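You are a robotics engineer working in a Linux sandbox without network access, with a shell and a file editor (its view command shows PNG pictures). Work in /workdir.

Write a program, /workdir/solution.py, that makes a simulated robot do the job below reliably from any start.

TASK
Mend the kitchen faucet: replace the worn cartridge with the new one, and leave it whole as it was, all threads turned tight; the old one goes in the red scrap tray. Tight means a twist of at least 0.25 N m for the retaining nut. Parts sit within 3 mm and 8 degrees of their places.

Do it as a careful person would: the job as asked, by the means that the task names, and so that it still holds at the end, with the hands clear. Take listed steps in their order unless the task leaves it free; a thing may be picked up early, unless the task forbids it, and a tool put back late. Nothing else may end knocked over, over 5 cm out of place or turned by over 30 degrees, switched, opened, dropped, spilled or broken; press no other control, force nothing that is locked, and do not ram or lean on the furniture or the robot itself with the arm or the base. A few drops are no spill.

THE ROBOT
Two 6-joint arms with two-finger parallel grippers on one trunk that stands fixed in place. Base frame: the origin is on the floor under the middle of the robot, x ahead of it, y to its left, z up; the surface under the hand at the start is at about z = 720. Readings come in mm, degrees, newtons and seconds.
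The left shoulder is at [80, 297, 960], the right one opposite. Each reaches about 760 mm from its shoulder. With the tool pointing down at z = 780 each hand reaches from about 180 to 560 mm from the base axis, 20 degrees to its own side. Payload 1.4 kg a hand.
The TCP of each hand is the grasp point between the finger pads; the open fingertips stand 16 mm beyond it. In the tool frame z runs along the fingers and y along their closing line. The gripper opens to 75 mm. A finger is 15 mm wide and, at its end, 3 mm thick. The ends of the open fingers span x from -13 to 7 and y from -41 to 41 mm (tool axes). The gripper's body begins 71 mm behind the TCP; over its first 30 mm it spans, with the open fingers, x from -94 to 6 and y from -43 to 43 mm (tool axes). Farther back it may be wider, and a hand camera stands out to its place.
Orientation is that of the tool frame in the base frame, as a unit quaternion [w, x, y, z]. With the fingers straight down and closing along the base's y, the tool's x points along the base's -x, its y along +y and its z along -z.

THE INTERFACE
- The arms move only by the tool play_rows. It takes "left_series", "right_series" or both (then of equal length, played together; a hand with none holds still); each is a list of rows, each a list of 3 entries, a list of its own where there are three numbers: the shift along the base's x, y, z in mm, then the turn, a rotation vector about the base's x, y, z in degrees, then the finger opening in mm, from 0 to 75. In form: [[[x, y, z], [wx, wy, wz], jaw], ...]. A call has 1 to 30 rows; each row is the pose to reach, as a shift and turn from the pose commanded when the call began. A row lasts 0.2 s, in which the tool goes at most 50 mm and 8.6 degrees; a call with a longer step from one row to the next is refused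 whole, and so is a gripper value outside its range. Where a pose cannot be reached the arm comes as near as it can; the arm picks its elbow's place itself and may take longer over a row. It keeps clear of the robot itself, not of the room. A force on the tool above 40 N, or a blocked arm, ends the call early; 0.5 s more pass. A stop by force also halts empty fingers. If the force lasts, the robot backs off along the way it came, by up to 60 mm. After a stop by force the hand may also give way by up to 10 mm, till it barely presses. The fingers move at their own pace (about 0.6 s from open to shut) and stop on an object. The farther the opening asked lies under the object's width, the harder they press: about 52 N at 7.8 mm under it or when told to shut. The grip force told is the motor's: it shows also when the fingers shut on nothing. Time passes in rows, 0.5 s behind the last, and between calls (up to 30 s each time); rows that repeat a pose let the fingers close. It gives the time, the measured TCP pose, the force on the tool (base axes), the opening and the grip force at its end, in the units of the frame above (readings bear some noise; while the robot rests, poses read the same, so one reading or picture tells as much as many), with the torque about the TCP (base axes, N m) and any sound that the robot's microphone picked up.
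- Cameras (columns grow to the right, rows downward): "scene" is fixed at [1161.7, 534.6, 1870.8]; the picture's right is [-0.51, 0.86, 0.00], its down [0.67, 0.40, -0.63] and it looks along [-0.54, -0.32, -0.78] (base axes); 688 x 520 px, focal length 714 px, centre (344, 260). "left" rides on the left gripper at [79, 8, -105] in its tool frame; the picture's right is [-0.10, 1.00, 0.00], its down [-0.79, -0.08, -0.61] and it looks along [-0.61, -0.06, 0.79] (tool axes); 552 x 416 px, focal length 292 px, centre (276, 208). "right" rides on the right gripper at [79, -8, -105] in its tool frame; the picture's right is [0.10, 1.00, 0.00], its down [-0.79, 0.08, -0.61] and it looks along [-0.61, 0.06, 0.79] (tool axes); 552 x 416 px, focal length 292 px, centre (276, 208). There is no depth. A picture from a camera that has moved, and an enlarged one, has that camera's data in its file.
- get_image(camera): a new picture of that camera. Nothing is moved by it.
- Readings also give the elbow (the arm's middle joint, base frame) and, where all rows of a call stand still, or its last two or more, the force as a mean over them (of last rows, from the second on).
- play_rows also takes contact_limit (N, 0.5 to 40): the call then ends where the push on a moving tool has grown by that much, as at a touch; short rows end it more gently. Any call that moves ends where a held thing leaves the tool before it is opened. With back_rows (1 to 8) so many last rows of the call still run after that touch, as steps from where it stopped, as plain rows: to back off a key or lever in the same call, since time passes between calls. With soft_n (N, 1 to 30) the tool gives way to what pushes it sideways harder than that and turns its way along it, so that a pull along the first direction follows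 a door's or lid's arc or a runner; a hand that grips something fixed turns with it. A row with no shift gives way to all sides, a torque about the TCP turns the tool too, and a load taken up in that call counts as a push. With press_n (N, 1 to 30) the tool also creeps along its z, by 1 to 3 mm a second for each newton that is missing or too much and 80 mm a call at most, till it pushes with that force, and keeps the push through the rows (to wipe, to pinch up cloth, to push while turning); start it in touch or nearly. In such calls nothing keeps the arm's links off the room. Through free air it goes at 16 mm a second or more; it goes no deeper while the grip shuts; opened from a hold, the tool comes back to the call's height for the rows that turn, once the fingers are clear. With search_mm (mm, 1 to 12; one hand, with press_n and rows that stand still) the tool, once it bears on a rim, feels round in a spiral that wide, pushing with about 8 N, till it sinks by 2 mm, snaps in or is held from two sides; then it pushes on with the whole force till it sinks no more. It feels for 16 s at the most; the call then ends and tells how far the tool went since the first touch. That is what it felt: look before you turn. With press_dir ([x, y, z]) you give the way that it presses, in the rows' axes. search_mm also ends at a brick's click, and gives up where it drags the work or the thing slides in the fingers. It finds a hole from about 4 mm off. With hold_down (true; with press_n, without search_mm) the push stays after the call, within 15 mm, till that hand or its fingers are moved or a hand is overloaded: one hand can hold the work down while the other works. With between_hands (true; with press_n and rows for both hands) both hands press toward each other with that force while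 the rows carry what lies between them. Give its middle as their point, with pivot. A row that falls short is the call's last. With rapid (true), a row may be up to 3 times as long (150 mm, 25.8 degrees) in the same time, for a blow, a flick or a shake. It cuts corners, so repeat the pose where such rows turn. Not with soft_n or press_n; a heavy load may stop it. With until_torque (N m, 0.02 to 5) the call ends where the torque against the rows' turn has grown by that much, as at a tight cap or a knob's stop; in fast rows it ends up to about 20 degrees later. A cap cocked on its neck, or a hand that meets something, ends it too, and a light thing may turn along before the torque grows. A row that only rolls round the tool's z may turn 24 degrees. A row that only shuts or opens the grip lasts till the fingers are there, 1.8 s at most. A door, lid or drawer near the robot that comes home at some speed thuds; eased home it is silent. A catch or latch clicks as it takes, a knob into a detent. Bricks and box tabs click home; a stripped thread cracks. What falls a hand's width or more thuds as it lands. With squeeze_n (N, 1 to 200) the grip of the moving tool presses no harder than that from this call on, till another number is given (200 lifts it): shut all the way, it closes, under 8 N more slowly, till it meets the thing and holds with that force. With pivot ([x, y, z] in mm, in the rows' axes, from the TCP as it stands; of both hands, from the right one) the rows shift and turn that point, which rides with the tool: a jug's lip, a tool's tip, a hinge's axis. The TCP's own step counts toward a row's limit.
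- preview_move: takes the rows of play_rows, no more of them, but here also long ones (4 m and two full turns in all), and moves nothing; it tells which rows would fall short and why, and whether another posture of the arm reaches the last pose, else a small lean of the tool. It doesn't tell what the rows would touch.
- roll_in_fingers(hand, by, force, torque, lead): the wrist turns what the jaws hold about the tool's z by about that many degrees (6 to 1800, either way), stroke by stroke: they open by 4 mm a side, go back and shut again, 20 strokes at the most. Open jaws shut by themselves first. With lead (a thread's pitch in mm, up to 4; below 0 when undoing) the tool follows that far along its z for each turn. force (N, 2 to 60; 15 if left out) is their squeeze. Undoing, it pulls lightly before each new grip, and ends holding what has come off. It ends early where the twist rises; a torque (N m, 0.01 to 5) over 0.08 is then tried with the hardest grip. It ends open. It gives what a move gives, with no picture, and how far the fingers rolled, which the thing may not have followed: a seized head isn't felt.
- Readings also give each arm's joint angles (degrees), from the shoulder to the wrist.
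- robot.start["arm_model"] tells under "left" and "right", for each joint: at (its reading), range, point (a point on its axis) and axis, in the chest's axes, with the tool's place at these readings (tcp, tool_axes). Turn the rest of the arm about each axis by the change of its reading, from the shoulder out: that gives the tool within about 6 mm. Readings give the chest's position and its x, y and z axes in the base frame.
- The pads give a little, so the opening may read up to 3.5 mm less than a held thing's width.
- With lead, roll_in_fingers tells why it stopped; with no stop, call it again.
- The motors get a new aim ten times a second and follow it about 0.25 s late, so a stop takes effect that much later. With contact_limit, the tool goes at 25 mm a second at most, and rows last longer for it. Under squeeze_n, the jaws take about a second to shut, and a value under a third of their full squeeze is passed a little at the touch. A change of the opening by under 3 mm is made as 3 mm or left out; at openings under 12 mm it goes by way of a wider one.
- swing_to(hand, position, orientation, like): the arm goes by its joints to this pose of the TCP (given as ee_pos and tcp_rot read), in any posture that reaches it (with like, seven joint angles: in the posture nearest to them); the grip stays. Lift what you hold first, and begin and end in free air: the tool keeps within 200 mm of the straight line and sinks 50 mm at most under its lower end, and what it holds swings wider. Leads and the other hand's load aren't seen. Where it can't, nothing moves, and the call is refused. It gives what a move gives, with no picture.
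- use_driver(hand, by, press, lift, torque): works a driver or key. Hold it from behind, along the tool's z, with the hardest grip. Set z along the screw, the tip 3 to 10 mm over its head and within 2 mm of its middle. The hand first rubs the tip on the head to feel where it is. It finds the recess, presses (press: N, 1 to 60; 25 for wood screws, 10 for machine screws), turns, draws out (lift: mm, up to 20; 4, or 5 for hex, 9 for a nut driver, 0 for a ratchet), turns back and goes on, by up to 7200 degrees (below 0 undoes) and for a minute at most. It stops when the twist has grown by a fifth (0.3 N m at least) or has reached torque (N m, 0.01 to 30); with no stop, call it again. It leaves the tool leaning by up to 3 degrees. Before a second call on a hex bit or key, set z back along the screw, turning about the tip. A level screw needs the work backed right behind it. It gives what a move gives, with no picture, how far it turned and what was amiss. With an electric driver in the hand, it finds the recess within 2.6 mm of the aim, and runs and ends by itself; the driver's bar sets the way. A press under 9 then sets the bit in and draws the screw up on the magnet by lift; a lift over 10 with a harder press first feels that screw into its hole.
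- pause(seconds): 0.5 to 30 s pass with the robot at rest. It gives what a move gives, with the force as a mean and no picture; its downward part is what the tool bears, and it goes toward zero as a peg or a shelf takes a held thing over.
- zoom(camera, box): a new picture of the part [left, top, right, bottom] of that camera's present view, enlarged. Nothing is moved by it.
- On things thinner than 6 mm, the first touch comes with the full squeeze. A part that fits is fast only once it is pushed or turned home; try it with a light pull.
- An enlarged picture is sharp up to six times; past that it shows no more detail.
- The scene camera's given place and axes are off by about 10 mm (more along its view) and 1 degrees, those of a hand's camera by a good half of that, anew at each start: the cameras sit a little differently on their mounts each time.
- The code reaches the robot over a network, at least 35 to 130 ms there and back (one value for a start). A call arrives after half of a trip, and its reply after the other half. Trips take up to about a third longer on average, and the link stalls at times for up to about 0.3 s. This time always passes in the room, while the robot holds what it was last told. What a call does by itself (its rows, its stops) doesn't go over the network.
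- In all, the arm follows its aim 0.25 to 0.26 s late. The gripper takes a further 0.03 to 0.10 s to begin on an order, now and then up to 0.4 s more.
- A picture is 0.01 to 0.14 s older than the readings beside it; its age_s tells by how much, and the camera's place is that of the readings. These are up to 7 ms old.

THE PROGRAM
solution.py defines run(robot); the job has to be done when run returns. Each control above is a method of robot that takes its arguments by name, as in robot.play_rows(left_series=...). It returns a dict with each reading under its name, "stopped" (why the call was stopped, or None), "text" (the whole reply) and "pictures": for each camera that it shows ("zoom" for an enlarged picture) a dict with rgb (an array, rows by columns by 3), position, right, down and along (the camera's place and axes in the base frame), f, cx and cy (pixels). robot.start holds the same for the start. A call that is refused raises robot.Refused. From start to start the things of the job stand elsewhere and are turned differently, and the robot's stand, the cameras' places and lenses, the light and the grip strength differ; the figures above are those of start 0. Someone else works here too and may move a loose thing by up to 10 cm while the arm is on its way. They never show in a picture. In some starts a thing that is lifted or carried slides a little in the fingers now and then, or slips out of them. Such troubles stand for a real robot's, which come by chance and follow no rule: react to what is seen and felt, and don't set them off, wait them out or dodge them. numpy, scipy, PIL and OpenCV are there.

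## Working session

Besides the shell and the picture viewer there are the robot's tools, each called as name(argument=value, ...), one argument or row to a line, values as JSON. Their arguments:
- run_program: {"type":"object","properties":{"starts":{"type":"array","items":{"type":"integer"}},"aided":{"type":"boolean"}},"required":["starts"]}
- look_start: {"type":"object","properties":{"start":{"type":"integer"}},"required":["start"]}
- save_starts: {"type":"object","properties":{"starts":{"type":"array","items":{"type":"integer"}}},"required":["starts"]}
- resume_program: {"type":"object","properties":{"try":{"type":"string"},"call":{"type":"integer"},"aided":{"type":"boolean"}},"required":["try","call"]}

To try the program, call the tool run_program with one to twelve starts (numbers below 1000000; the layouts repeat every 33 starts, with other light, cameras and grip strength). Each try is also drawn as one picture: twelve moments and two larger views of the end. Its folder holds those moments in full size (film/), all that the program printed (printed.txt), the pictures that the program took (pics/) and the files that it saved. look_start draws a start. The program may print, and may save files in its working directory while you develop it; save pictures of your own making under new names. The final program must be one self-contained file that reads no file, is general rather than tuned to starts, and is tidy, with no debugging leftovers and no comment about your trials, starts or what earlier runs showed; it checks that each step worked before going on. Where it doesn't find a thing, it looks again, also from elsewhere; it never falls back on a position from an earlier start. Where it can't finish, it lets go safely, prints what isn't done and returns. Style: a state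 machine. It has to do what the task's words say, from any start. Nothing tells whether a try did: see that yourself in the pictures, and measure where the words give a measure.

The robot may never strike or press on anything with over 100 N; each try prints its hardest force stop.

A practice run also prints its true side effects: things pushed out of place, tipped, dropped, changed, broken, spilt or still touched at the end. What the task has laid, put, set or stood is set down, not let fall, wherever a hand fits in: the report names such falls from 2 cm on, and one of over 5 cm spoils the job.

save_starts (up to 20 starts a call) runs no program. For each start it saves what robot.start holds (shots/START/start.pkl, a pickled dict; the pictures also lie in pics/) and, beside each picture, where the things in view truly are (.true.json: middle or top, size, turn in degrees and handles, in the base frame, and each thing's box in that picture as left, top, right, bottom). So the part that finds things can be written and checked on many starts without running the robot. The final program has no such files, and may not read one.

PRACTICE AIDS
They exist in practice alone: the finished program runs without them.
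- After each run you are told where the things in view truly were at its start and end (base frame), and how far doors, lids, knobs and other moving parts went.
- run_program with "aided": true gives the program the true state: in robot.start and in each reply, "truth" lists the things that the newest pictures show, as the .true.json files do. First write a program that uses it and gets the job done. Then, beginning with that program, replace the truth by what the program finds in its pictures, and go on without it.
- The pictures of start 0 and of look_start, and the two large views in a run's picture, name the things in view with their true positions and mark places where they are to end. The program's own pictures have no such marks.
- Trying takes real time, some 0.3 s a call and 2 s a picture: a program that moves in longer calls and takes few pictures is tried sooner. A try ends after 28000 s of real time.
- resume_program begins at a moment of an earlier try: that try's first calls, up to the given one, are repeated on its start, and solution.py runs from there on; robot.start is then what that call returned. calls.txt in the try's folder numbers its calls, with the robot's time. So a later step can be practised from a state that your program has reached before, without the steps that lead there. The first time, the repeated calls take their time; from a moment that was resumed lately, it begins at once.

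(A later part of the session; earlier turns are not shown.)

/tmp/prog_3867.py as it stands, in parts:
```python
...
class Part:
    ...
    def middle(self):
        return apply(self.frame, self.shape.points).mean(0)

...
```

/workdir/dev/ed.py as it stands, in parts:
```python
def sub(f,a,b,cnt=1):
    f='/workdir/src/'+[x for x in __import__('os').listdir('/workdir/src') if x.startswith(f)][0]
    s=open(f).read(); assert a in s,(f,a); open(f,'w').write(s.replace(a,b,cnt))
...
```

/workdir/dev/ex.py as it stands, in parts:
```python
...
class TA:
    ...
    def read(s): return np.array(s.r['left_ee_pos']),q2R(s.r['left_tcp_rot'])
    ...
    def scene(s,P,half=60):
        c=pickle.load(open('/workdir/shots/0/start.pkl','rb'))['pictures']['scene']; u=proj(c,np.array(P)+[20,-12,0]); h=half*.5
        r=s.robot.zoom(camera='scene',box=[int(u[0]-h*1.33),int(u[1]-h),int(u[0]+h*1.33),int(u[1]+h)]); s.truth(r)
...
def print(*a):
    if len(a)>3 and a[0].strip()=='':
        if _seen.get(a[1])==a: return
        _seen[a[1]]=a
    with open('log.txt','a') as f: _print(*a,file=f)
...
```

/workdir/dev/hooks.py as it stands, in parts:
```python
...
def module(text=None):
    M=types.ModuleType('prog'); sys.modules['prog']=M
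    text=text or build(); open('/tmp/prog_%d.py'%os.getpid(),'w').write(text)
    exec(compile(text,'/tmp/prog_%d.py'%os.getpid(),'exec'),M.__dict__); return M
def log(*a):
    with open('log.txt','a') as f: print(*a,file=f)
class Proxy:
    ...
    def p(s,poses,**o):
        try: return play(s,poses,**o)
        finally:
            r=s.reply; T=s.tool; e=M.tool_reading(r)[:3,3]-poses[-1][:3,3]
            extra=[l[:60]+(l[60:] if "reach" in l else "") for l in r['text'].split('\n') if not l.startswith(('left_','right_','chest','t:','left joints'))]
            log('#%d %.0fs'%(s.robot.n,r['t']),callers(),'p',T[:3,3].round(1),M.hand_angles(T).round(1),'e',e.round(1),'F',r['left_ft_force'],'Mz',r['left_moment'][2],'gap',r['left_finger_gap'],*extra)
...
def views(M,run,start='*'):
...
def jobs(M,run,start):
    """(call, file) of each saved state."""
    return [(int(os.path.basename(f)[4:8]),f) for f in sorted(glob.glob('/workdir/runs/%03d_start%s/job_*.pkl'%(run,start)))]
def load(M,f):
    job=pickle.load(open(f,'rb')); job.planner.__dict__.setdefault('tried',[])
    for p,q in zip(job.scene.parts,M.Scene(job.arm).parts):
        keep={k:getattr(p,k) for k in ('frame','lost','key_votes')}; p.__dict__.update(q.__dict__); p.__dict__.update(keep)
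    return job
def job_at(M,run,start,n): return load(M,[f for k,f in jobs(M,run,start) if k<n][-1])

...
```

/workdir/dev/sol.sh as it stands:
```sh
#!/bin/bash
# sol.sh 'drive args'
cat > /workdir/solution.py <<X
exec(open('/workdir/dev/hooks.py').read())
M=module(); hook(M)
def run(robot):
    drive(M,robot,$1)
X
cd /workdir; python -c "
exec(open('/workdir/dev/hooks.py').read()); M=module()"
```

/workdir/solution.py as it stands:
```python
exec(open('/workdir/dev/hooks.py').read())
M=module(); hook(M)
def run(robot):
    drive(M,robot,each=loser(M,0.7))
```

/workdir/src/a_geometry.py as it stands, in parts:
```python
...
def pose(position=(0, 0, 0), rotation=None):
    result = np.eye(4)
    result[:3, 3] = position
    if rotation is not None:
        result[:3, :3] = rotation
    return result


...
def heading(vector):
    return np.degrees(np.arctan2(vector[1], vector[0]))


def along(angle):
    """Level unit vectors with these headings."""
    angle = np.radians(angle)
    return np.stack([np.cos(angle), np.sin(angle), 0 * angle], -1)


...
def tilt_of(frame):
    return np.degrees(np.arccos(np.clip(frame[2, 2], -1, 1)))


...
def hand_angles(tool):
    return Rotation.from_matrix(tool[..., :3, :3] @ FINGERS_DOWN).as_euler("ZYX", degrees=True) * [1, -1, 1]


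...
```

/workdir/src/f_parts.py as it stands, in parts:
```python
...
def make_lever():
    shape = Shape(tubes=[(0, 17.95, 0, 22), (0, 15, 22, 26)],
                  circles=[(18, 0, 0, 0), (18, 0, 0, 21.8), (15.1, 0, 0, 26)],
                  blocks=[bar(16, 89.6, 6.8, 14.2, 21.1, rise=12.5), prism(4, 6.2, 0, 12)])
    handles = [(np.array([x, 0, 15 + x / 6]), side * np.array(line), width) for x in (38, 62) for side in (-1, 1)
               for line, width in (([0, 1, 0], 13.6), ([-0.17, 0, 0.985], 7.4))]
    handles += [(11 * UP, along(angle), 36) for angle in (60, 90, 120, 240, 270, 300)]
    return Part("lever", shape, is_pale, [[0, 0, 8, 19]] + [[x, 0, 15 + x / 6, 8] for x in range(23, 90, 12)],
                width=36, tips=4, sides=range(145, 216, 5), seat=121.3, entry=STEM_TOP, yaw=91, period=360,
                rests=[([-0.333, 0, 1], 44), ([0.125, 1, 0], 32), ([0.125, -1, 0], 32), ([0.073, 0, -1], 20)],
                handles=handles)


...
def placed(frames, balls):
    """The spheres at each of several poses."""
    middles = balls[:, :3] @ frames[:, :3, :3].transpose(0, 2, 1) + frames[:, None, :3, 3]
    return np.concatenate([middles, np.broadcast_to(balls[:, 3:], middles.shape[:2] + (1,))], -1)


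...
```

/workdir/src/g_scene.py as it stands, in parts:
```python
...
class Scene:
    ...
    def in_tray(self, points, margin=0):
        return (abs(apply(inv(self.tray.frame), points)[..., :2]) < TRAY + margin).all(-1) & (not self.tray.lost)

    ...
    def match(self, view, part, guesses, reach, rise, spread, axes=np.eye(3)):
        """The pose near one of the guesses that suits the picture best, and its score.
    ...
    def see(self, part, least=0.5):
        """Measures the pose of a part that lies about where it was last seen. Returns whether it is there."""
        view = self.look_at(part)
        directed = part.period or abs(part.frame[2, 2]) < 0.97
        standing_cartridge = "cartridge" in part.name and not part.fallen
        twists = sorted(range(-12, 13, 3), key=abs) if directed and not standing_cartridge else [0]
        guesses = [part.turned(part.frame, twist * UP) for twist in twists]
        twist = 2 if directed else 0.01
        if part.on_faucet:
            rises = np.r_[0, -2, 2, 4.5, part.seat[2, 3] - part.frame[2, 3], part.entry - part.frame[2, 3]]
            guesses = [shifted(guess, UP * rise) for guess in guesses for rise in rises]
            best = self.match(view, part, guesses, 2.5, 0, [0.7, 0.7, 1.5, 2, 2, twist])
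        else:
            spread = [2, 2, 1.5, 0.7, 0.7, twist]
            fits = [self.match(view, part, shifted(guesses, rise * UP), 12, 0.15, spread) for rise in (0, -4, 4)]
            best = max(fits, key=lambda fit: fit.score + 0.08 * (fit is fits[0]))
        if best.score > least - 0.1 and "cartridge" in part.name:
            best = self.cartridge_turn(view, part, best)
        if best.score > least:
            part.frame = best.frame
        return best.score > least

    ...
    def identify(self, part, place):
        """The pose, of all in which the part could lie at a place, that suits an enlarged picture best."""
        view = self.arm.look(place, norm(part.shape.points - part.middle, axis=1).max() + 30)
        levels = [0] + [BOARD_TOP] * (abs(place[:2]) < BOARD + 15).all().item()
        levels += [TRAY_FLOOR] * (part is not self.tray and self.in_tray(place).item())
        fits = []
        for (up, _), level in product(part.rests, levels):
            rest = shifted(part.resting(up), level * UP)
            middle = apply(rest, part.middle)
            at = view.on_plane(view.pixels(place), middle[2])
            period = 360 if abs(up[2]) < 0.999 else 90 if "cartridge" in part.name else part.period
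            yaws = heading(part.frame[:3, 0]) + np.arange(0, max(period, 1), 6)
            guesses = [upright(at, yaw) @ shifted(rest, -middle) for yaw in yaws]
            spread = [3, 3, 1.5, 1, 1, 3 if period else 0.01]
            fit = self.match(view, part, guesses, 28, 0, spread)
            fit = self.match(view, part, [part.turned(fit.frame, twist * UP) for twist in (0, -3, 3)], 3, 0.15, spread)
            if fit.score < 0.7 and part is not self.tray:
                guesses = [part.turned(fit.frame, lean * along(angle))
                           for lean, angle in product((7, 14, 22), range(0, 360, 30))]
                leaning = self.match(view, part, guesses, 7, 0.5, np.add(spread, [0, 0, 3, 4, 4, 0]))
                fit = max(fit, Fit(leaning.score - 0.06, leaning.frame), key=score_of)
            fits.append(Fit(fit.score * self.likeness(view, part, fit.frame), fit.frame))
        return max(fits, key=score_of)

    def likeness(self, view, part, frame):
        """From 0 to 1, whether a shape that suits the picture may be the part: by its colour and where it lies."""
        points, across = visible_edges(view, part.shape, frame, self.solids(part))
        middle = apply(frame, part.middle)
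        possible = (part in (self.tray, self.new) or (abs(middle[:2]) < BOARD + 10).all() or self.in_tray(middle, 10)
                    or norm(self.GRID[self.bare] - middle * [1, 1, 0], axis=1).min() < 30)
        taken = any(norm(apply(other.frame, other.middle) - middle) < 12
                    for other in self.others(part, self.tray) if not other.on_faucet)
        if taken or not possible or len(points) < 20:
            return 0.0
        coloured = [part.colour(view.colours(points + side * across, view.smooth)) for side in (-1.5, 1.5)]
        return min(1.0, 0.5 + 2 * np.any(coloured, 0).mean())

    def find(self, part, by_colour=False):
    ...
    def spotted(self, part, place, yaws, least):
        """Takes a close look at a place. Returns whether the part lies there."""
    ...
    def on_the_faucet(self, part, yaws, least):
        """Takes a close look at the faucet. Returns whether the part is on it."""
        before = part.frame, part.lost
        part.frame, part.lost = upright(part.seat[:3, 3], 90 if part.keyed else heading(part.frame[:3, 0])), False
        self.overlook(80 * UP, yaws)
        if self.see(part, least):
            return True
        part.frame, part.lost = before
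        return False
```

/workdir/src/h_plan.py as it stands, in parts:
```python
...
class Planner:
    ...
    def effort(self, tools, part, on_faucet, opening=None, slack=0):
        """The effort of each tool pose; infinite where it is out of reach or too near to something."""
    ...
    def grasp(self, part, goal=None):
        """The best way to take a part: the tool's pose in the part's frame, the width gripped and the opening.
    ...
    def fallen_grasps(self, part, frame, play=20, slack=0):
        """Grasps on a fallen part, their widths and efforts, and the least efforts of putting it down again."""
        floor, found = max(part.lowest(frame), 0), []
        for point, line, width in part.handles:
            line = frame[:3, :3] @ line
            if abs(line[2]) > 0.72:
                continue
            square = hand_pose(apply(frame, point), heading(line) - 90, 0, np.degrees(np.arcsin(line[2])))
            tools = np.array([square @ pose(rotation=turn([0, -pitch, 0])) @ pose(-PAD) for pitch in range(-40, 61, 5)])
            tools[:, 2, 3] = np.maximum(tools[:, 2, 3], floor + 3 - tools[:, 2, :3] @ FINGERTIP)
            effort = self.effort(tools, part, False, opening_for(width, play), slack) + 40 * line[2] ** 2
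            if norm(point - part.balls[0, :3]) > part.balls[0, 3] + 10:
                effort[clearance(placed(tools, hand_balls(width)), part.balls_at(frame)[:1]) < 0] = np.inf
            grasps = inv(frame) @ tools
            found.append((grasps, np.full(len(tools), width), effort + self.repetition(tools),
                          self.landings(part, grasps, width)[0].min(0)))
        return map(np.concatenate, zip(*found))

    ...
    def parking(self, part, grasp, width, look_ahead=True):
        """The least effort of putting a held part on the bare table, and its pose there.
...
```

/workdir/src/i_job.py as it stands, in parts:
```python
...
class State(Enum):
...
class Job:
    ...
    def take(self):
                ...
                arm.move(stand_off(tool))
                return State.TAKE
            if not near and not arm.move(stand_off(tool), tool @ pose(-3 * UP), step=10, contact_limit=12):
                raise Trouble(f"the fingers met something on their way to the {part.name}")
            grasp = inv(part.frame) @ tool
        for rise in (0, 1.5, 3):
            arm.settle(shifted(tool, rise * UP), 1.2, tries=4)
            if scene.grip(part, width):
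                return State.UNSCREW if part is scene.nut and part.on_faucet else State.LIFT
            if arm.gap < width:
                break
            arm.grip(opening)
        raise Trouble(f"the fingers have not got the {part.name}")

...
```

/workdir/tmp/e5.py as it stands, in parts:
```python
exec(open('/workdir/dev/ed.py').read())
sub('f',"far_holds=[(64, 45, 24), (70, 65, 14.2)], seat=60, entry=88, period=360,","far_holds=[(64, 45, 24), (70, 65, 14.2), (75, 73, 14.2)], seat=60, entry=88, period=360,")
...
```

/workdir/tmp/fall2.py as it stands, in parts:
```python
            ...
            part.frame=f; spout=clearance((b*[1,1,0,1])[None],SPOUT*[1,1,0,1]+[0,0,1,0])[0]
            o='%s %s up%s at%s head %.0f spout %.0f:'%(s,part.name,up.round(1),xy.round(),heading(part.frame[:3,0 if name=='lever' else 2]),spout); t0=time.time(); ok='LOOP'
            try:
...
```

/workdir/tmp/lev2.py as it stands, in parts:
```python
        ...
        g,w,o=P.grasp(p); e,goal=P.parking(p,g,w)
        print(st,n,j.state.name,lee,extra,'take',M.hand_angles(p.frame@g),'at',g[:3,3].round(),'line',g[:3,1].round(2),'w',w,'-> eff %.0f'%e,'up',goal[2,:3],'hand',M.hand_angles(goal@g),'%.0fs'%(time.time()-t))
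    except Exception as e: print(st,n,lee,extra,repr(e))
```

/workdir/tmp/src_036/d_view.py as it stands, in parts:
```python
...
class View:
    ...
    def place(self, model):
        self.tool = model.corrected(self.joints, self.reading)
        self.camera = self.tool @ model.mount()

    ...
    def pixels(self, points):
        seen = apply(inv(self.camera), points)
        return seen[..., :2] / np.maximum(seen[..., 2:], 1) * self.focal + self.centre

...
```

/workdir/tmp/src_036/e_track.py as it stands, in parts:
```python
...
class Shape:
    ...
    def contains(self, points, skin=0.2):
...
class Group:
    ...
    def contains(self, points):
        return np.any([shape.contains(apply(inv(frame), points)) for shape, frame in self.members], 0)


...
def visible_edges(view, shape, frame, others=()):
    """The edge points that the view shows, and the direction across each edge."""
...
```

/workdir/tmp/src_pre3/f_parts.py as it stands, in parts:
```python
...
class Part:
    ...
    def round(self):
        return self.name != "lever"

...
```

View /workdir/tmp/m105.png

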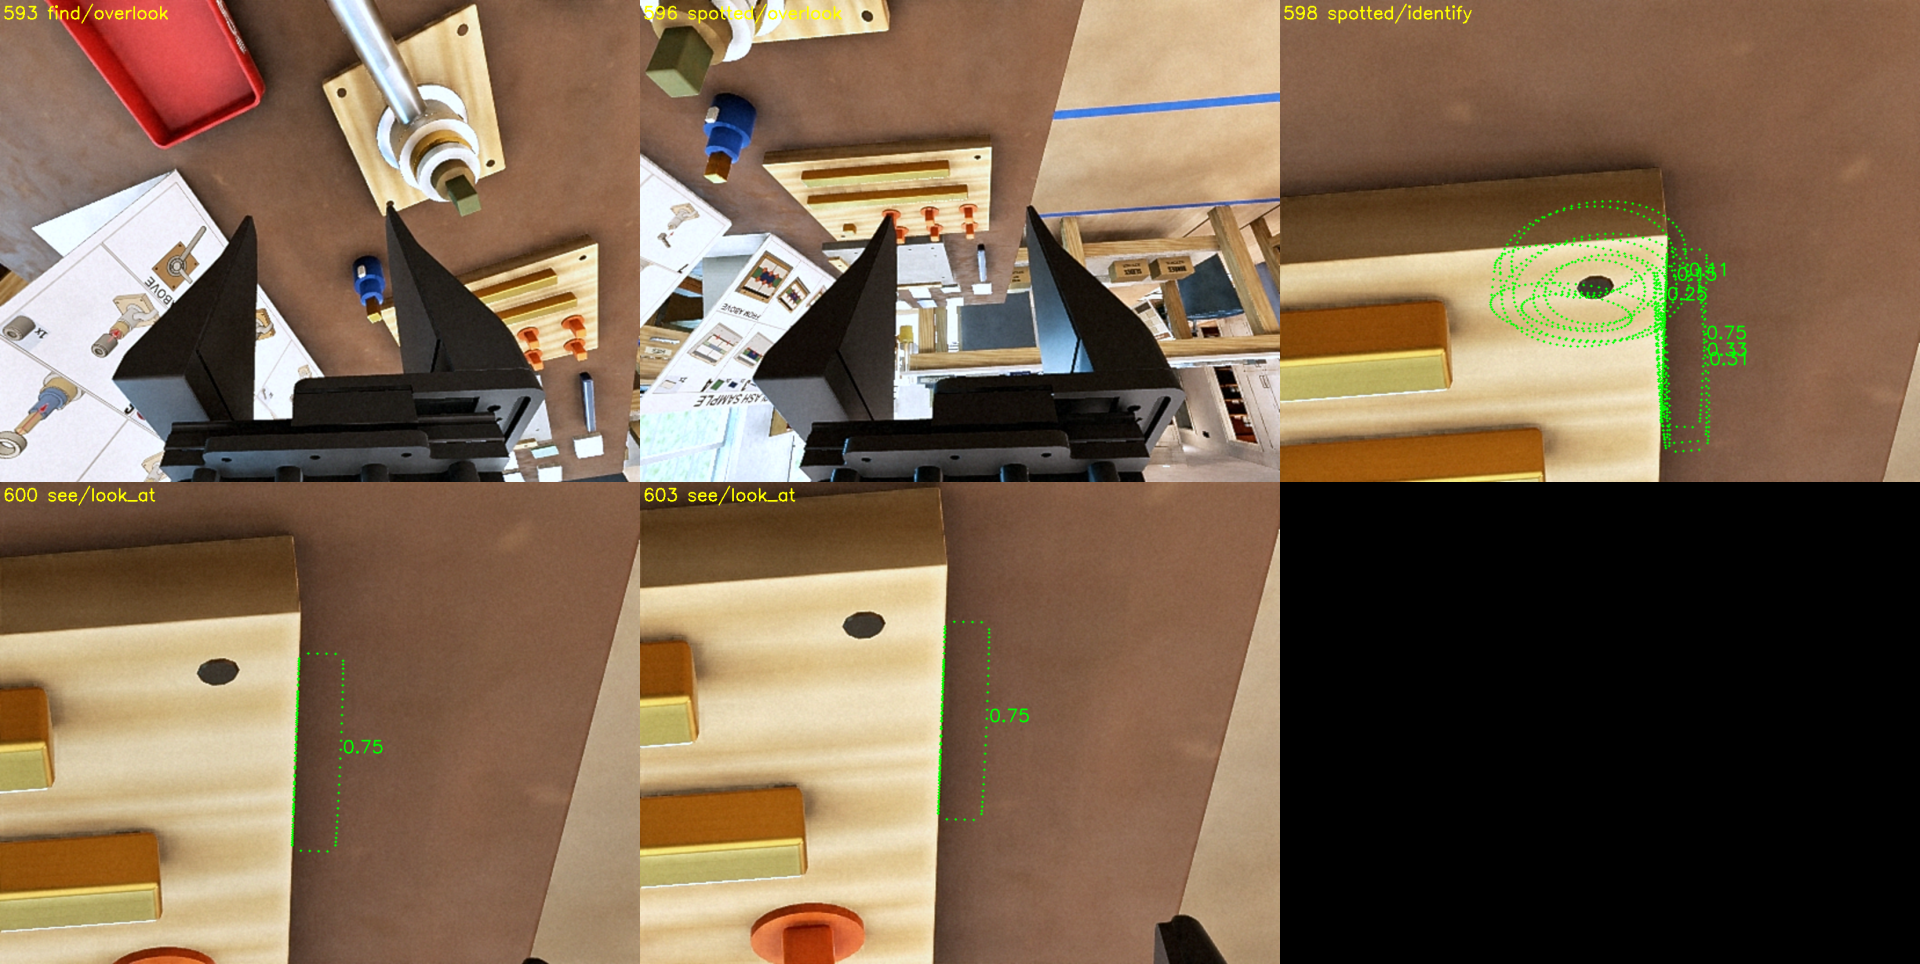

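View /workdir/tmp/m99.png

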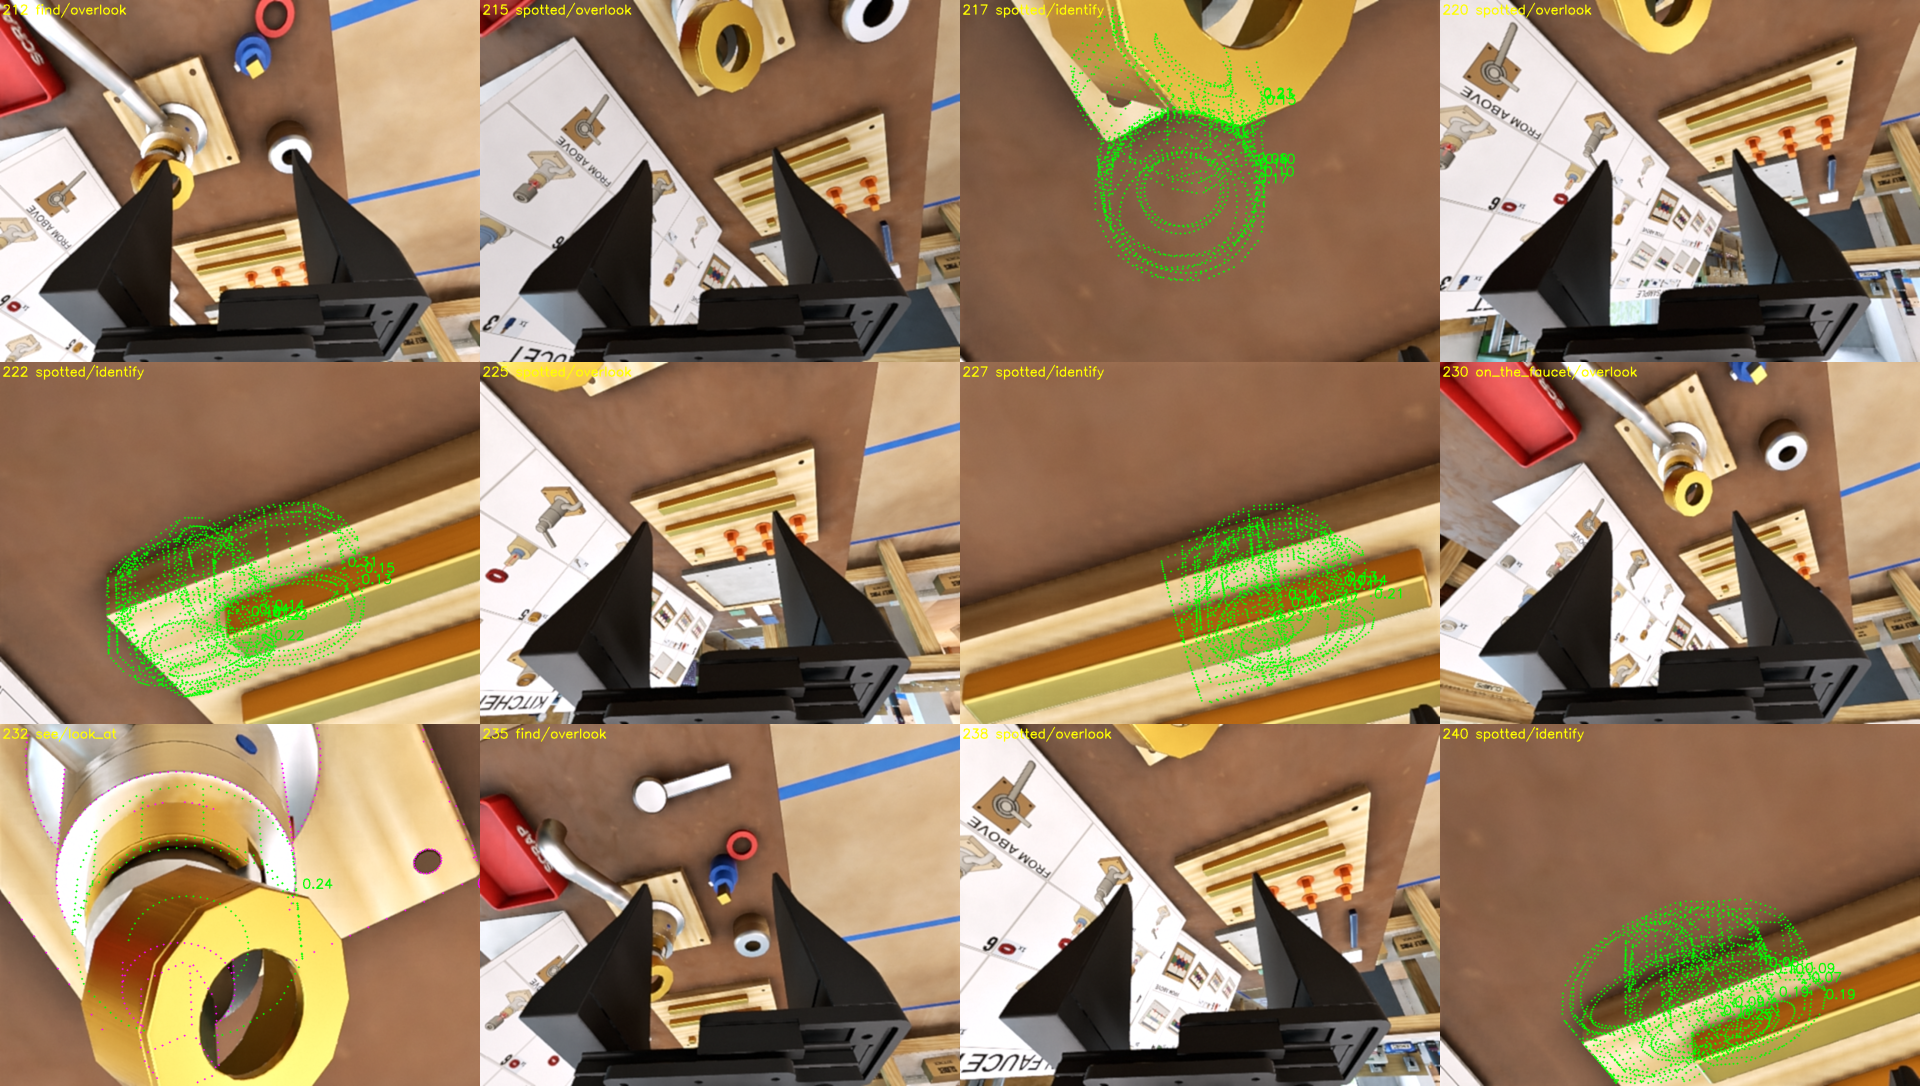

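View /workdir/tmp/m100.png

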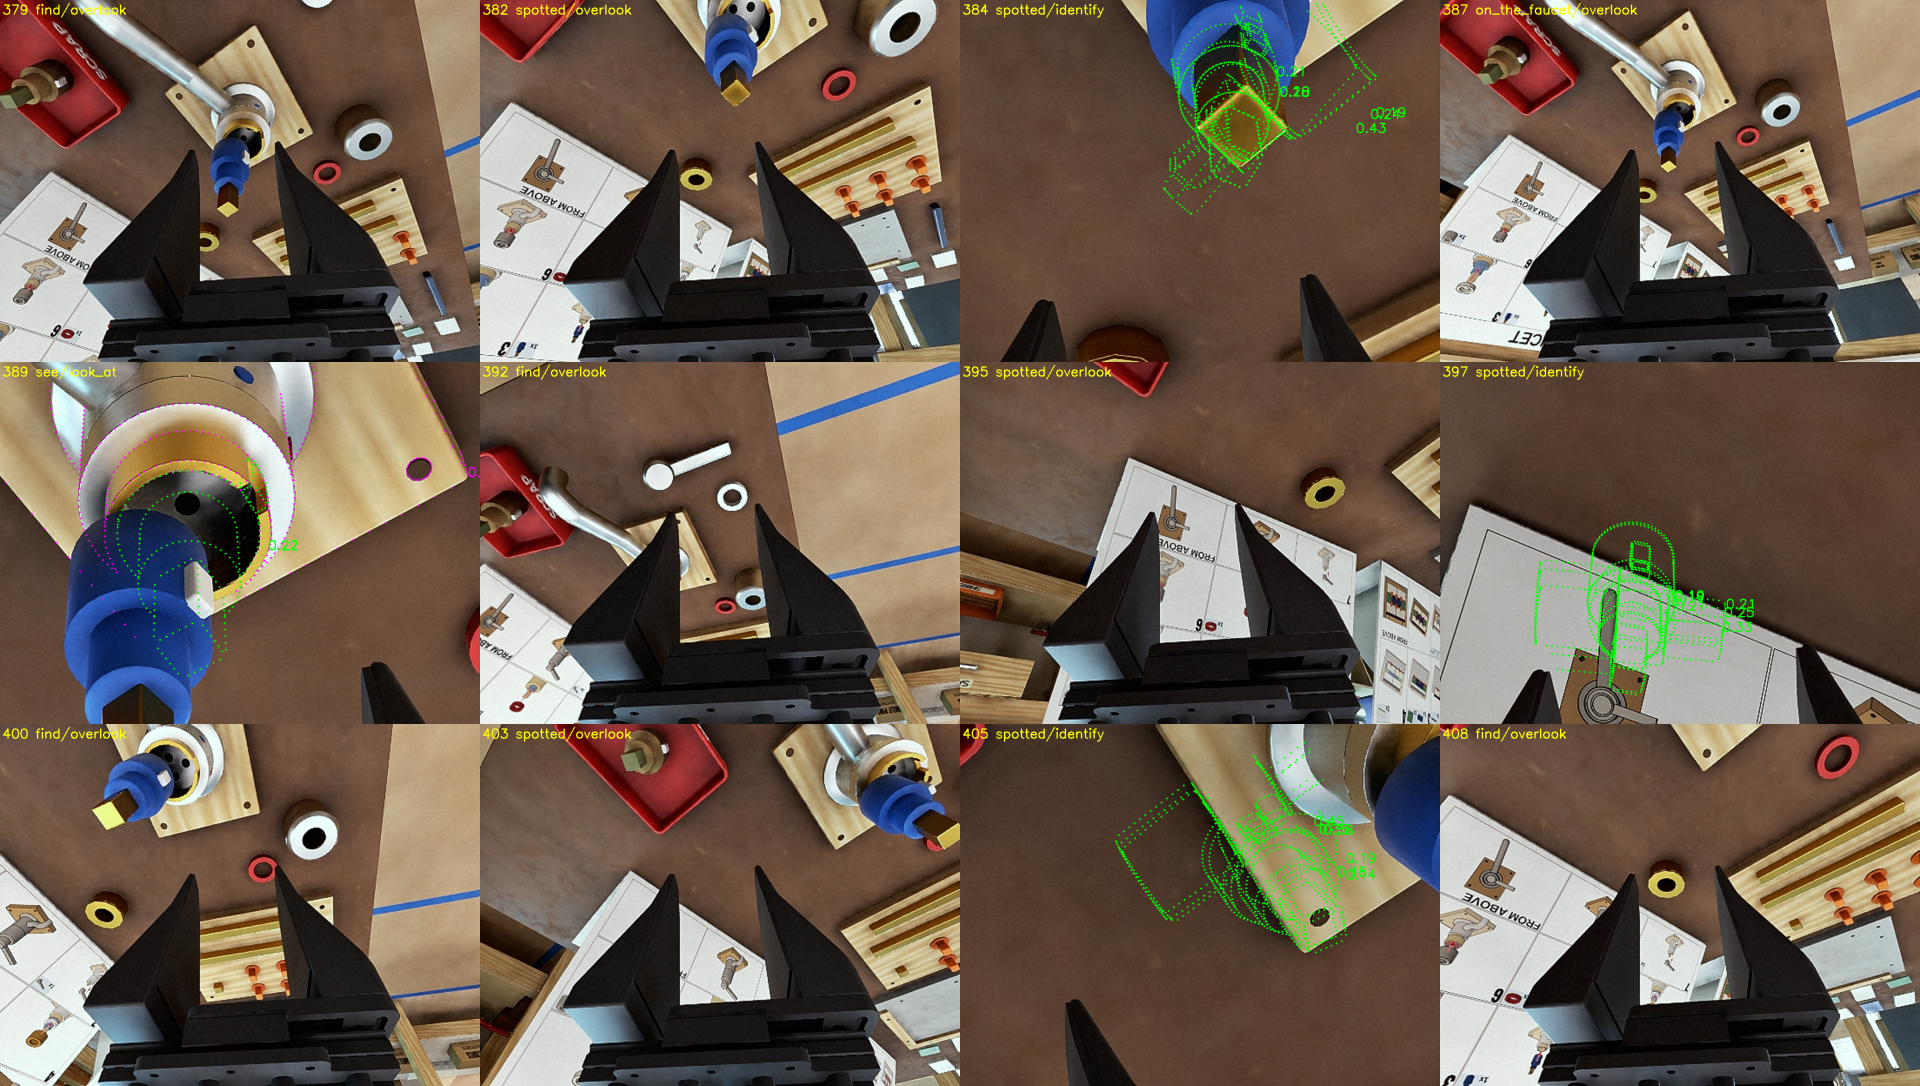

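```bash
cd /workdir; cp -r src tmp/src_042; cat dev/ed.py; cat > tmp/e1.py <<'E'
exec(open('/workdir/dev/ed.py').read())
# lever: more grasps, true tipping angle
sub('f','''    handles += [(11 * UP, along(angle), 36) for angle in (60, 90, 120, 240, 270, 300)]
''','''    handles += [(11 * UP, along(angle), 36) for angle in (60, 90, 120, 240, 270, 300)]
    handles += [(3 * UP, along(angle), 36) for angle in (-30, 0, 30, 150, 180, 210)]
''')
sub('f','''                width=36, tips=4, sides=range(145, 216, 5), seat=121.3, entry=STEM_TOP, yaw=91, period=360,
                rests=[([-0.333, 0, 1], 44), ([0.125, 1, 0], 32), ([0.125, -1, 0], 32), ([0.073, 0, -1], 20)],
                handles=handles)''','''                width=36, tips=4, sides=[*range(145, 216, 5), *range(-30, 31, 10)],
                seat=121.3, entry=STEM_TOP, yaw=91, period=360, handles=handles,
                rests=[([-0.333, 0, 1], 44), ([0.125, 1, 0], 12), ([0.125, -1, 0], 12), ([0.073, 0, -1], 20)])''')
sub('h','''            grasps = inv(frame) @ tools
            found''','''            grasps = inv(frame) @ tools
            fingers = np.array([[0, side * (width / 2 + 8), z, 0] for side in (-1, 1) for z in range(-30, 13, 6)])
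            effort[part.shape.contains(placed(grasps, fingers)[..., :3], -6).any(1)] = np.inf
            found''')
# parts caught askew on the faucet
sub('g','''        if part.on_faucet:
            rises =''','''        if norm(part.frame[:2, 3]) < 6 and tilt_of(part.frame) < 12:
            rises =''')
sub('g','''        levels += [TRAY_FLOOR] * (part is not self.tray and self.in_tray(place).item())
''','''        levels += [TRAY_FLOOR] * (part is not self.tray and self.in_tray(place).item())
        if place[2] > SPOUT_TOP:
            levels = np.arange(part.entry, part.clear, 14)
''')
sub('g','''        """Takes a close look at the faucet. Returns whether the part is on it."""''','''        """Takes a close look at the faucet. Returns whether the part is on it, in its place or caught askew."""''')
sub('g','''        part.frame, part.lost = before
        return False
''','''        part.frame, part.lost = before
        return self.spotted(part, ((part.entry + part.clear) / 2 + part.middle[2]) * UP, yaws, least)
''')
sub('g','''        return min(1.0, 0.5 + 2 * np.any(coloured, 0).mean())
''','''        distinct = np.unique(np.round(view.pixels(points) * norm(view.eye - middle) / view.focal), axis=0)
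        return min(1.0, 0.5 + 2 * np.any(coloured, 0).mean(), 1.2 * len(distinct) / len(points))
''')
sub('g','''        """From 0 to 1, whether a shape that suits the picture may be the part: by its colour and where it lies."""''',
'''        """From 0 to 1, whether a shape that suits the picture may be the part: by its colour and where it lies.

        A pose whose edges fall together in the picture counts less, since any straight line would suit it.
        """''')
sub('i','''                return State.UNSCREW if part is scene.nut and part.on_faucet else State.LIFT
''','''                screwed = part is scene.nut and part.on_faucet and part.frame[2, 3] < part.entry - 5
                return State.UNSCREW if screwed else State.LIFT
''')
E
python tmp/e1.py
cat > tmp/dist.py <<'E'
exec(open('/workdir/dev/hooks.py').read())
M=module(); import re
for st in range(99,109):
    d='/workdir/runs/042_start%d'%st; V={v.n:v for v in views(M,42,st)}; best={}
    name=None
    for l in open(d+'/log.txt'):
        m=re.match(r'== \d+ \w+ (.*?)\s+\[',l)
        if m: name=m.group(1)
        m=re.match(r'\s+fit@(\d+) \S*identify\s+\[(.*?)\] \[(.*?)\] score (\S+)',l)
        if m and float(m.group(4))>max(.5,best.get(int(m.group(1)),[0])[0]) and name:
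            best[int(m.group(1))]=(float(m.group(4)),name,M.pose(np.array(m.group(2).split(),float),M.Rotation.from_euler('ZYX',np.array(m.group(3).split(),float),degrees=True).as_matrix()))
    j=load(M,jobs(M,42,st)[3][1]); parts={p.name:p for p in j.scene.parts}
    for n,(sc,name,fr) in best.items():
        v=V[n]; p=parts[name]; P,_=M.visible_edges(v,p.shape,fr,[(M.BODY,np.eye(4))])
        if len(P)<20: continue
        k=len(np.unique(np.round(v.pixels(P)*M.norm(v.eye-fr[:3,3])/v.focal),axis=0))/len(P)
        if k<.9: print(st,n,name,'score %.2f distinct %.2f'%(sc,k),'at',fr[:3,3].round(),'up',fr[2,:3].round(1))
    print(st,len(best))
E
python tmp/dist.py
```

```text
def sub(f,a,b,cnt=1):
    f='/workdir/src/'+[x for x in __import__('os').listdir('/workdir/src') if x.startswith(f)][0]
    s=open(f).read(); assert a in s,(f,a); open(f,'w').write(s.replace(a,b,cnt))
def cut(f,start,end,new):
    f='/workdir/src/'+[x for x in __import__('os').listdir('/workdir/src') if x.startswith(f)][0]
    s=open(f).read(); a=s.index(start); b=s.index(end,a+1) if end else len(s); open(f,'w').write(s[:a]+new+s[b:])
99 297 nut score 0.51 distinct 0.67 at [ -24. -160.   27.] up [ 1.  -0.  -0.1]
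99 331 nut score 0.53 distinct 0.64 at [264. -94.  30.] up [ 1.   0.1 -0.1]
99 433 nut score 0.51 distinct 0.63 at [ -24. -160.   27.] up [ 1.   0.1 -0.1]
99 538 nut score 0.56 distinct 0.62 at [217. 137.  26.] up [ 1.  -0.1  0. ]
99 650 nylon ring score 0.93 distinct 0.56 at [ -36. -175.   20.] up [0.9 0.3 0.3]
99 731 nylon ring score 0.73 distinct 0.59 at [223. 129.  23.] up [ 1.  -0.1 -0.1]
99 10
100 213 nut score 0.67 distinct 0.84 at [  4. 180.  24.] up [-0. -0. -1.]
100 247 nut score 0.56 distinct 0.82 at [ 100. -142.   27.] up [1.  0.1 0. ]
100 280 nut score 0.72 distinct 0.84 at [ 155. -183.    0.] up [-0.  0.  1.]
100 4
101 237 nut score 0.76 distinct 0.84 at [ 86. 130.   0.] up [0. 0. 1.]
101 465 nut score 0.77 distinct 0.82 at [ 82. 128.   0.] up [0. 0. 1.]
101 7
102 482 nut score 0.73 distinct 0.85 at [ -20. -215.    0.] up [ 0. -0.  1.]
102 8
103 117 lever score 0.55 distinct 0.86 at [-109. -187.   14.] up [0.4 0.9 0.2]
103 193 lever score 0.58 distinct 0.83 at [-109. -187.   16.] up [0.  1.  0.2]
103 289 lever score 0.54 distinct 0.85 at [-108. -188.   12.] up [0.4 0.9 0.2]
103 326 lever score 0.54 distinct 0.82 at [-114. -229.   28.] up [-0.   0.9 -0.3]
103 382 dome score 0.76 distinct 0.82 at [-132.  105.   27.] up [ 1. -0.  0.]
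103 534 nut score 0.55 distinct 0.65 at [-54.  42.  46.] up [ 1.  -0.2 -0.1]
103 608 nut score 0.56 distinct 0.62 at [-193. -226.   30.] up [ 0.9  0.2 -0.4]
103 635 nut score 0.58 distinct 0.68 at [-52.  42.  44.] up [ 1.  -0.  -0.1]
103 741 nut score 0.61 distinct 0.62 at [-119. -229.   33.] up [ 1.  -0.1 -0.2]
103 804 nut score 0.54 distinct 0.65 at [-192. -227.   29.] up [ 0.9  0.2 -0.3]
103 898 worn cartridge score 0.73 distinct 0.88 at [-22. 129.  17.] up [-1.  -0.1 -0. ]
103 1163 dome score 0.82 distinct 0.62 at [235.  89.  26.] up [1.  0.1 0.1]
103 1190 dome score 0.73 distinct 0.65 at [234.  90.  24.] up [ 1.  -0.1  0.1]
103 1221 dome score 0.74 distinct 0.66 at [228.  92.  36.] up [ 0.9 -0.3 -0.2]
103 1229 dome score 0.62 distinct 0.65 at [ -45. -280.   32.] up [ 1.   0.1 -0.1]
103 22
104 610 worn cartridge score 0.55 distinct 0.85 at [-113. -147.   11.] up [-0.9  0.2  0.3]
104 685 worn cartridge score 0.52 distinct 0.86 at [-118. -146.   10.] up [-0.9 -0.1  0.4]
104 761 worn cartridge score 0.57 distinct 0.86 at [-113. -147.    9.] up [-0.9  0.3  0.3]
104 1074 nut score 0.74 distinct 0.82 at [-19. 148.  -0.] up [-0.  0.  1.]
104 23
105 128 dome score 0.82 distinct 0.61 at [18. 16. 47.] up [ 1. -0. -0.]
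105 152 dome score 0.65 distinct 0.65 at [225.  88.  27.] up [ 1.  -0.2  0.1]
105 157 dome score 0.88 distinct 0.60 at [ 30. -14.  22.] up [0.9 0.3 0.2]
105 178 dome score 0.68 distinct 0.67 at [-27.  40.  28.] up [ 1.  -0.1 -0.1]
105 183 dome score 0.64 distinct 0.78 at [32. 17. 34.] up [ 1.   0.2 -0.2]
105 244 dome score 0.83 distinct 0.68 at [31. 15. 28.] up [ 1. -0. -0.]
105 289 dome score 0.71 distinct 0.67 at [-27.  35.  30.] up [ 1.  -0.1 -0.1]
105 294 dome score 0.69 distinct 0.66 at [24. 21. 52.] up [ 0.9 -0.3 -0.2]
105 332 dome score 0.69 distinct 0.85 at [-52.  17.  49.] up [ 1.   0.1 -0. ]
105 392 dome score 0.71 distinct 0.66 at [-28.  42.  47.] up [ 1.   0.1 -0.1]
105 458 limit ring score 0.87 distinct 0.55 at [ -52. -243.   24.] up [ 1.  -0.1 -0.2]
105 463 limit ring score 0.76 distinct 0.55 at [  16. -250.   22.] up [ 0.9 -0.3 -0.2]
105 598 nylon ring score 0.75 distinct 0.55 at [246. 144.  17.] up [ 1.   0.1 -0.1]
105 1146 worn cartridge score 0.53 distinct 0.74 at [  9. -10.  26.] up [-1.  -0.  -0.2]
105 23
106 223 nut score 0.76 distinct 0.84 at [ 28. 191.  25.] up [ 0. -0. -1.]
106 255 nut score 0.64 distinct 0.84 at [106. 125.  25.] up [ 0.9 -0.4 -0. ]
106 286 nut score 0.71 distinct 0.84 at [ 66. 124.  25.] up [ 1.  -0.1  0. ]
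106 318 nut score 0.59 distinct 0.68 at [-157.   72.   28.] up [ 1.   0.1 -0. ]
106 337 nut score 0.76 distinct 0.77 at [-170.   48.   28.] up [ 1.  -0.2  0. ]
106 369 nut score 0.77 distinct 0.83 at [130. 108.   0.] up [-0. -0.  1.]
106 496 new cartridge score 0.85 distinct 0.90 at [-173.   32.   -0.] up [0. 0. 1.]
106 882 lever score 0.72 distinct 0.86 at [-43. 152.  18.] up [ 0.1 -1.   0. ]
106 970 lever score 0.71 distinct 0.85 at [ 84. 154.  20.] up [-0.1 -1.  -0. ]
106 18
107 261 nylon ring score 0.85 distinct 0.86 at [-162.  159.   20.] up [1. 0. 0.]
107 4
108 537 nut score 0.69 distinct 0.86 at [180.  51.  25.] up [-0. -0. -1.]
108 587 nut score 0.70 distinct 0.80 at [-132.  129.   25.] up [ 1.  0. -0.]
108 618 nut score 0.74 distinct 0.84 at [-150.   78.   -1.] up [0. 0. 1.]
108 16
```

```bash
cd /workdir; cat > tmp/e2.py <<'E'
exec(open('/workdir/dev/ed.py').read())
sub('g','1.2 * len(distinct) / len(points))','2.5 * len(distinct) / len(points) - 1)')
E
python tmp/e2.py; cat > tmp/lev3.py <<'E'
exec(open('/workdir/dev/hooks.py').read())
M=module()
for st,n in ((104,84),(104,147),(108,115),(106,820),(106,883),(102,123),(102,157),(102,100)):
    j=job_at(M,42,st,n); P=j.planner; p=j.part; P.tried=[]
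    t=time.time()
    try:
        g,w,o=P.grasp(p,p.seat if j.purpose is M.State.MOUNT else None); e,goal=P.parking(p,g,w)
        print(st,n,j.state.name,'up',p.frame[2,:3],'take',M.hand_angles(p.frame@g),'at',g[:3,3].round(),'line',g[:3,1].round(2),'w',w,'-> eff %.0f'%e,'up',goal[2,:3],'head %.0f'%M.heading(goal[:3,0]),'hand',M.hand_angles(goal@g),'%.0fs'%(time.time()-t))
    except Exception as e: print(st,n,repr(e))
E
python tmp/lev3.py; grep -E "^==|!!" runs/042_start102/log.txt | sed -n 1,40p; ls runs/042_start102 | head -3; head -5 runs/042_start99/calls.txt
```

```text
104 84 TAKE up [ 0.06  0.01 -1.  ] take [-36.73  39.91   4.64] at [-0. -6. -6.] line [ 1.  0. -0.] w 36.0 -> eff 214 up [ 0.11 -0.98 -0.14] head 169 hand [ 85.39 -41.98   8.87] 8s
104 147 TAKE up [ 0.06  0.01 -1.  ] take [113.09 -39.93   4.  ] at [ 4.  7. -4.] line [ 0.87 -0.5  -0.  ] w 36.0 -> eff 175 up [ 0.16  0.99 -0.06] head 11 hand [-58.5   40.62 -27.93] 18s
108 115 TAKE up [ 0.06 -0.   -1.  ] take [ 59.68 -39.9   -4.84] at [-0. -8. -5.] line [-1. -0.  0.] w 36.0 -> eff 177 up [ 0.11 -0.99 -0.07] head -91 hand [ 6.   45.44 -9.18] 19s
106 820 TAKE up [ 0.06 -0.01 -1.  ] take [110.75 -39.92   4.39] at [ 4.  7. -5.] line [ 0.87 -0.5  -0.  ] w 36.0 -> eff 177 up [ 0.16  0.99 -0.06] head 31 hand [-38.12  41.1  -28.2 ] 25s
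106 883 CHECK up [-0.1  -0.85  0.52] take [-103.66    4.98    5.56] at [ 0. -9.  9.] line [-1.  0. -0.] w 36.0 -> eff 43 up [-0.19 -0.39  0.9 ] head -90 hand [-9.15 39.02 13.99] 2s
102 123 TAKE up [-0.12 -0.99  0.  ] take [ 31.53  -0.   -22.95] at [ -5. -10.   4.] line [-0.87  0.5   0.  ] w 36.0 -> eff 59 up [-0.48 -0.48  0.74] head -90 hand [-36.23  47.07  14.55] 2s
102 157 TAKE up [0. 0. 1.] take [-10.  12.   0.] at [ 0.  1. 34.] line [ 0.98 -0.17  0.  ] w 56 -> eff 1 up [0. 0. 1.] head 110 hand [10. 12.  0.] 0s
102 100 LIFT up [ 0.1  -0.99 -0.01] take [ 85.76 -29.82  -6.95] at [ 0. -9.  9.] line [-1.  0. -0.] w 36.0 -> eff 41 up [-0.18 -0.39  0.9 ] head -90 hand [-7.88 36.42 12.74] 1s
== 0 PARK_RIGHT_ARM   [cpu 0]
== 1 CALIBRATE   [cpu 0]
== 26 SURVEY   [cpu 12]
== 58 NEXT_STEP   [cpu 19]
== 58 TAKE lever  [cpu 19]
== 66 LIFT lever  [cpu 24]
== 69 PUT_ASIDE lever  [cpu 25]
!! DROP lever [  17. -190.   53.]
!! TROUBLE Slipped('let go for practice')
== 70 RECOVER lever  [cpu 25]
== 72 CHECK lever  [cpu 25]
== 82 TAKE lever  [cpu 37]
!! TROUBLE Trouble('the lever is not where it was')
== 85 RECOVER lever  [cpu 42]
== 87 CHECK lever  [cpu 42]
== 89 TAKE lever  [cpu 43]
== 99 LIFT lever  [cpu 49]
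== 102 PUT_ASIDE lever  [cpu 51]
== 109 RELEASE lever  [cpu 53]
== 112 CHECK lever  [cpu 53]
== 122 TAKE lever  [cpu 64]
== 133 LIFT lever  [cpu 70]
== 136 PUT_ASIDE lever  [cpu 70]
== 143 RELEASE lever  [cpu 72]
== 146 CHECK lever  [cpu 72]
== 156 NEXT_STEP lever  [cpu 82]
== 156 TAKE dome  [cpu 82]
== 165 LIFT dome  [cpu 84]
== 168 PUT_ASIDE dome  [cpu 85]
== 175 RELEASE dome  [cpu 86]
== 178 CHECK dome  [cpu 86]
== 180 NEXT_STEP dome  [cpu 86]
== 180 TAKE limit ring  [cpu 86]
== 189 LIFT limit ring  [cpu 89]
== 192 PUT_ASIDE limit ring  [cpu 90]
== 199 RELEASE limit ring  [cpu 91]
== 202 CHECK limit ring  [cpu 91]
== 204 NEXT_STEP limit ring  [cpu 91]
== 204 TAKE nut  [cpu 91]
== 213 UNSCREW nut  [cpu 96]
calls.txt
film
film.png
1 3.9 s play_rows
2 6.0 s play_rows
3 7.1 s pause
4 7.2 s get_image
5 9.8 s play_rows
```

```bash
cd /workdir; bash dev/sol.sh "resume=('042_start104',83),stop=lambda j:j.state is M.State.NEXT_STEP"; ls runs/042_start104/job_0083*; grep -E "^== (5[0-9][0-9]|6[0-9][0-9]) .*lever|TROUBLE" runs/042_start102/log.txt | head -8
```

```text
runs/042_start104/job_0083_010.pkl
!! TROUBLE Slipped('let go for practice')
!! TROUBLE Trouble('the lever is not where it was')
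!! TROUBLE Slipped('let go for practice')
!! TROUBLE Slipped('let go for practice')
!! TROUBLE Trouble('something is in the place meant for the new cartridge')
!! TROUBLE Slipped('let go for practice')
!! TROUBLE Slipped('let go for practice')
!! TROUBLE Slipped('let go for practice')
```

resume_program(
  try="042_start104",
  call=83,
)

```text
start 104: the program ran to its end; ended at 319 s after 87 calls; force stops 0; side effects: none; picture: runs/043_start104/film.png
truly, at the start (base frame, mm): new cartridge middle [512.0, 29.0, 760.0], turned 135.0 degrees; dome cover middle [430.0, 120.0, 817.0], turned 180.0 degrees; lever handle middle [430.0, 156.0, 857.0], turned 180.0 degrees; red scrap tray top [280.0, -30.0, 724.0], turned 177.0 degrees; scrap tray middle [280.0, -30.0, 737.0], turned 177.0 degrees; short edge trim middle [657.0, 125.0, 740.0], turned -90.0 degrees; faucet leaflet middle [596.0, -275.0, 853.0], turned 167.0 degrees
truly, at the end (base frame, mm): new cartridge middle [512.0, 29.0, 760.0], turned 135.0 degrees; dome cover middle [430.0, 120.0, 817.0], turned 180.0 degrees; lever handle middle [302.0, 213.0, 730.0], turned -86.0 degrees; worn cartridge middle [430.0, 121.0, 820.0], turned 180.0 degrees; red scrap tray top [280.0, -30.0, 724.0], turned 177.0 degrees; scrap tray middle [280.0, -30.0, 737.0], turned 177.0 degrees; short edge trim middle [657.0, 125.0, 740.0], turned -90.0 degrees
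TROUBLE at 118 lever the fingers met something on their way to the lever
TROUBLE at 147 lever a place is out of reach
```

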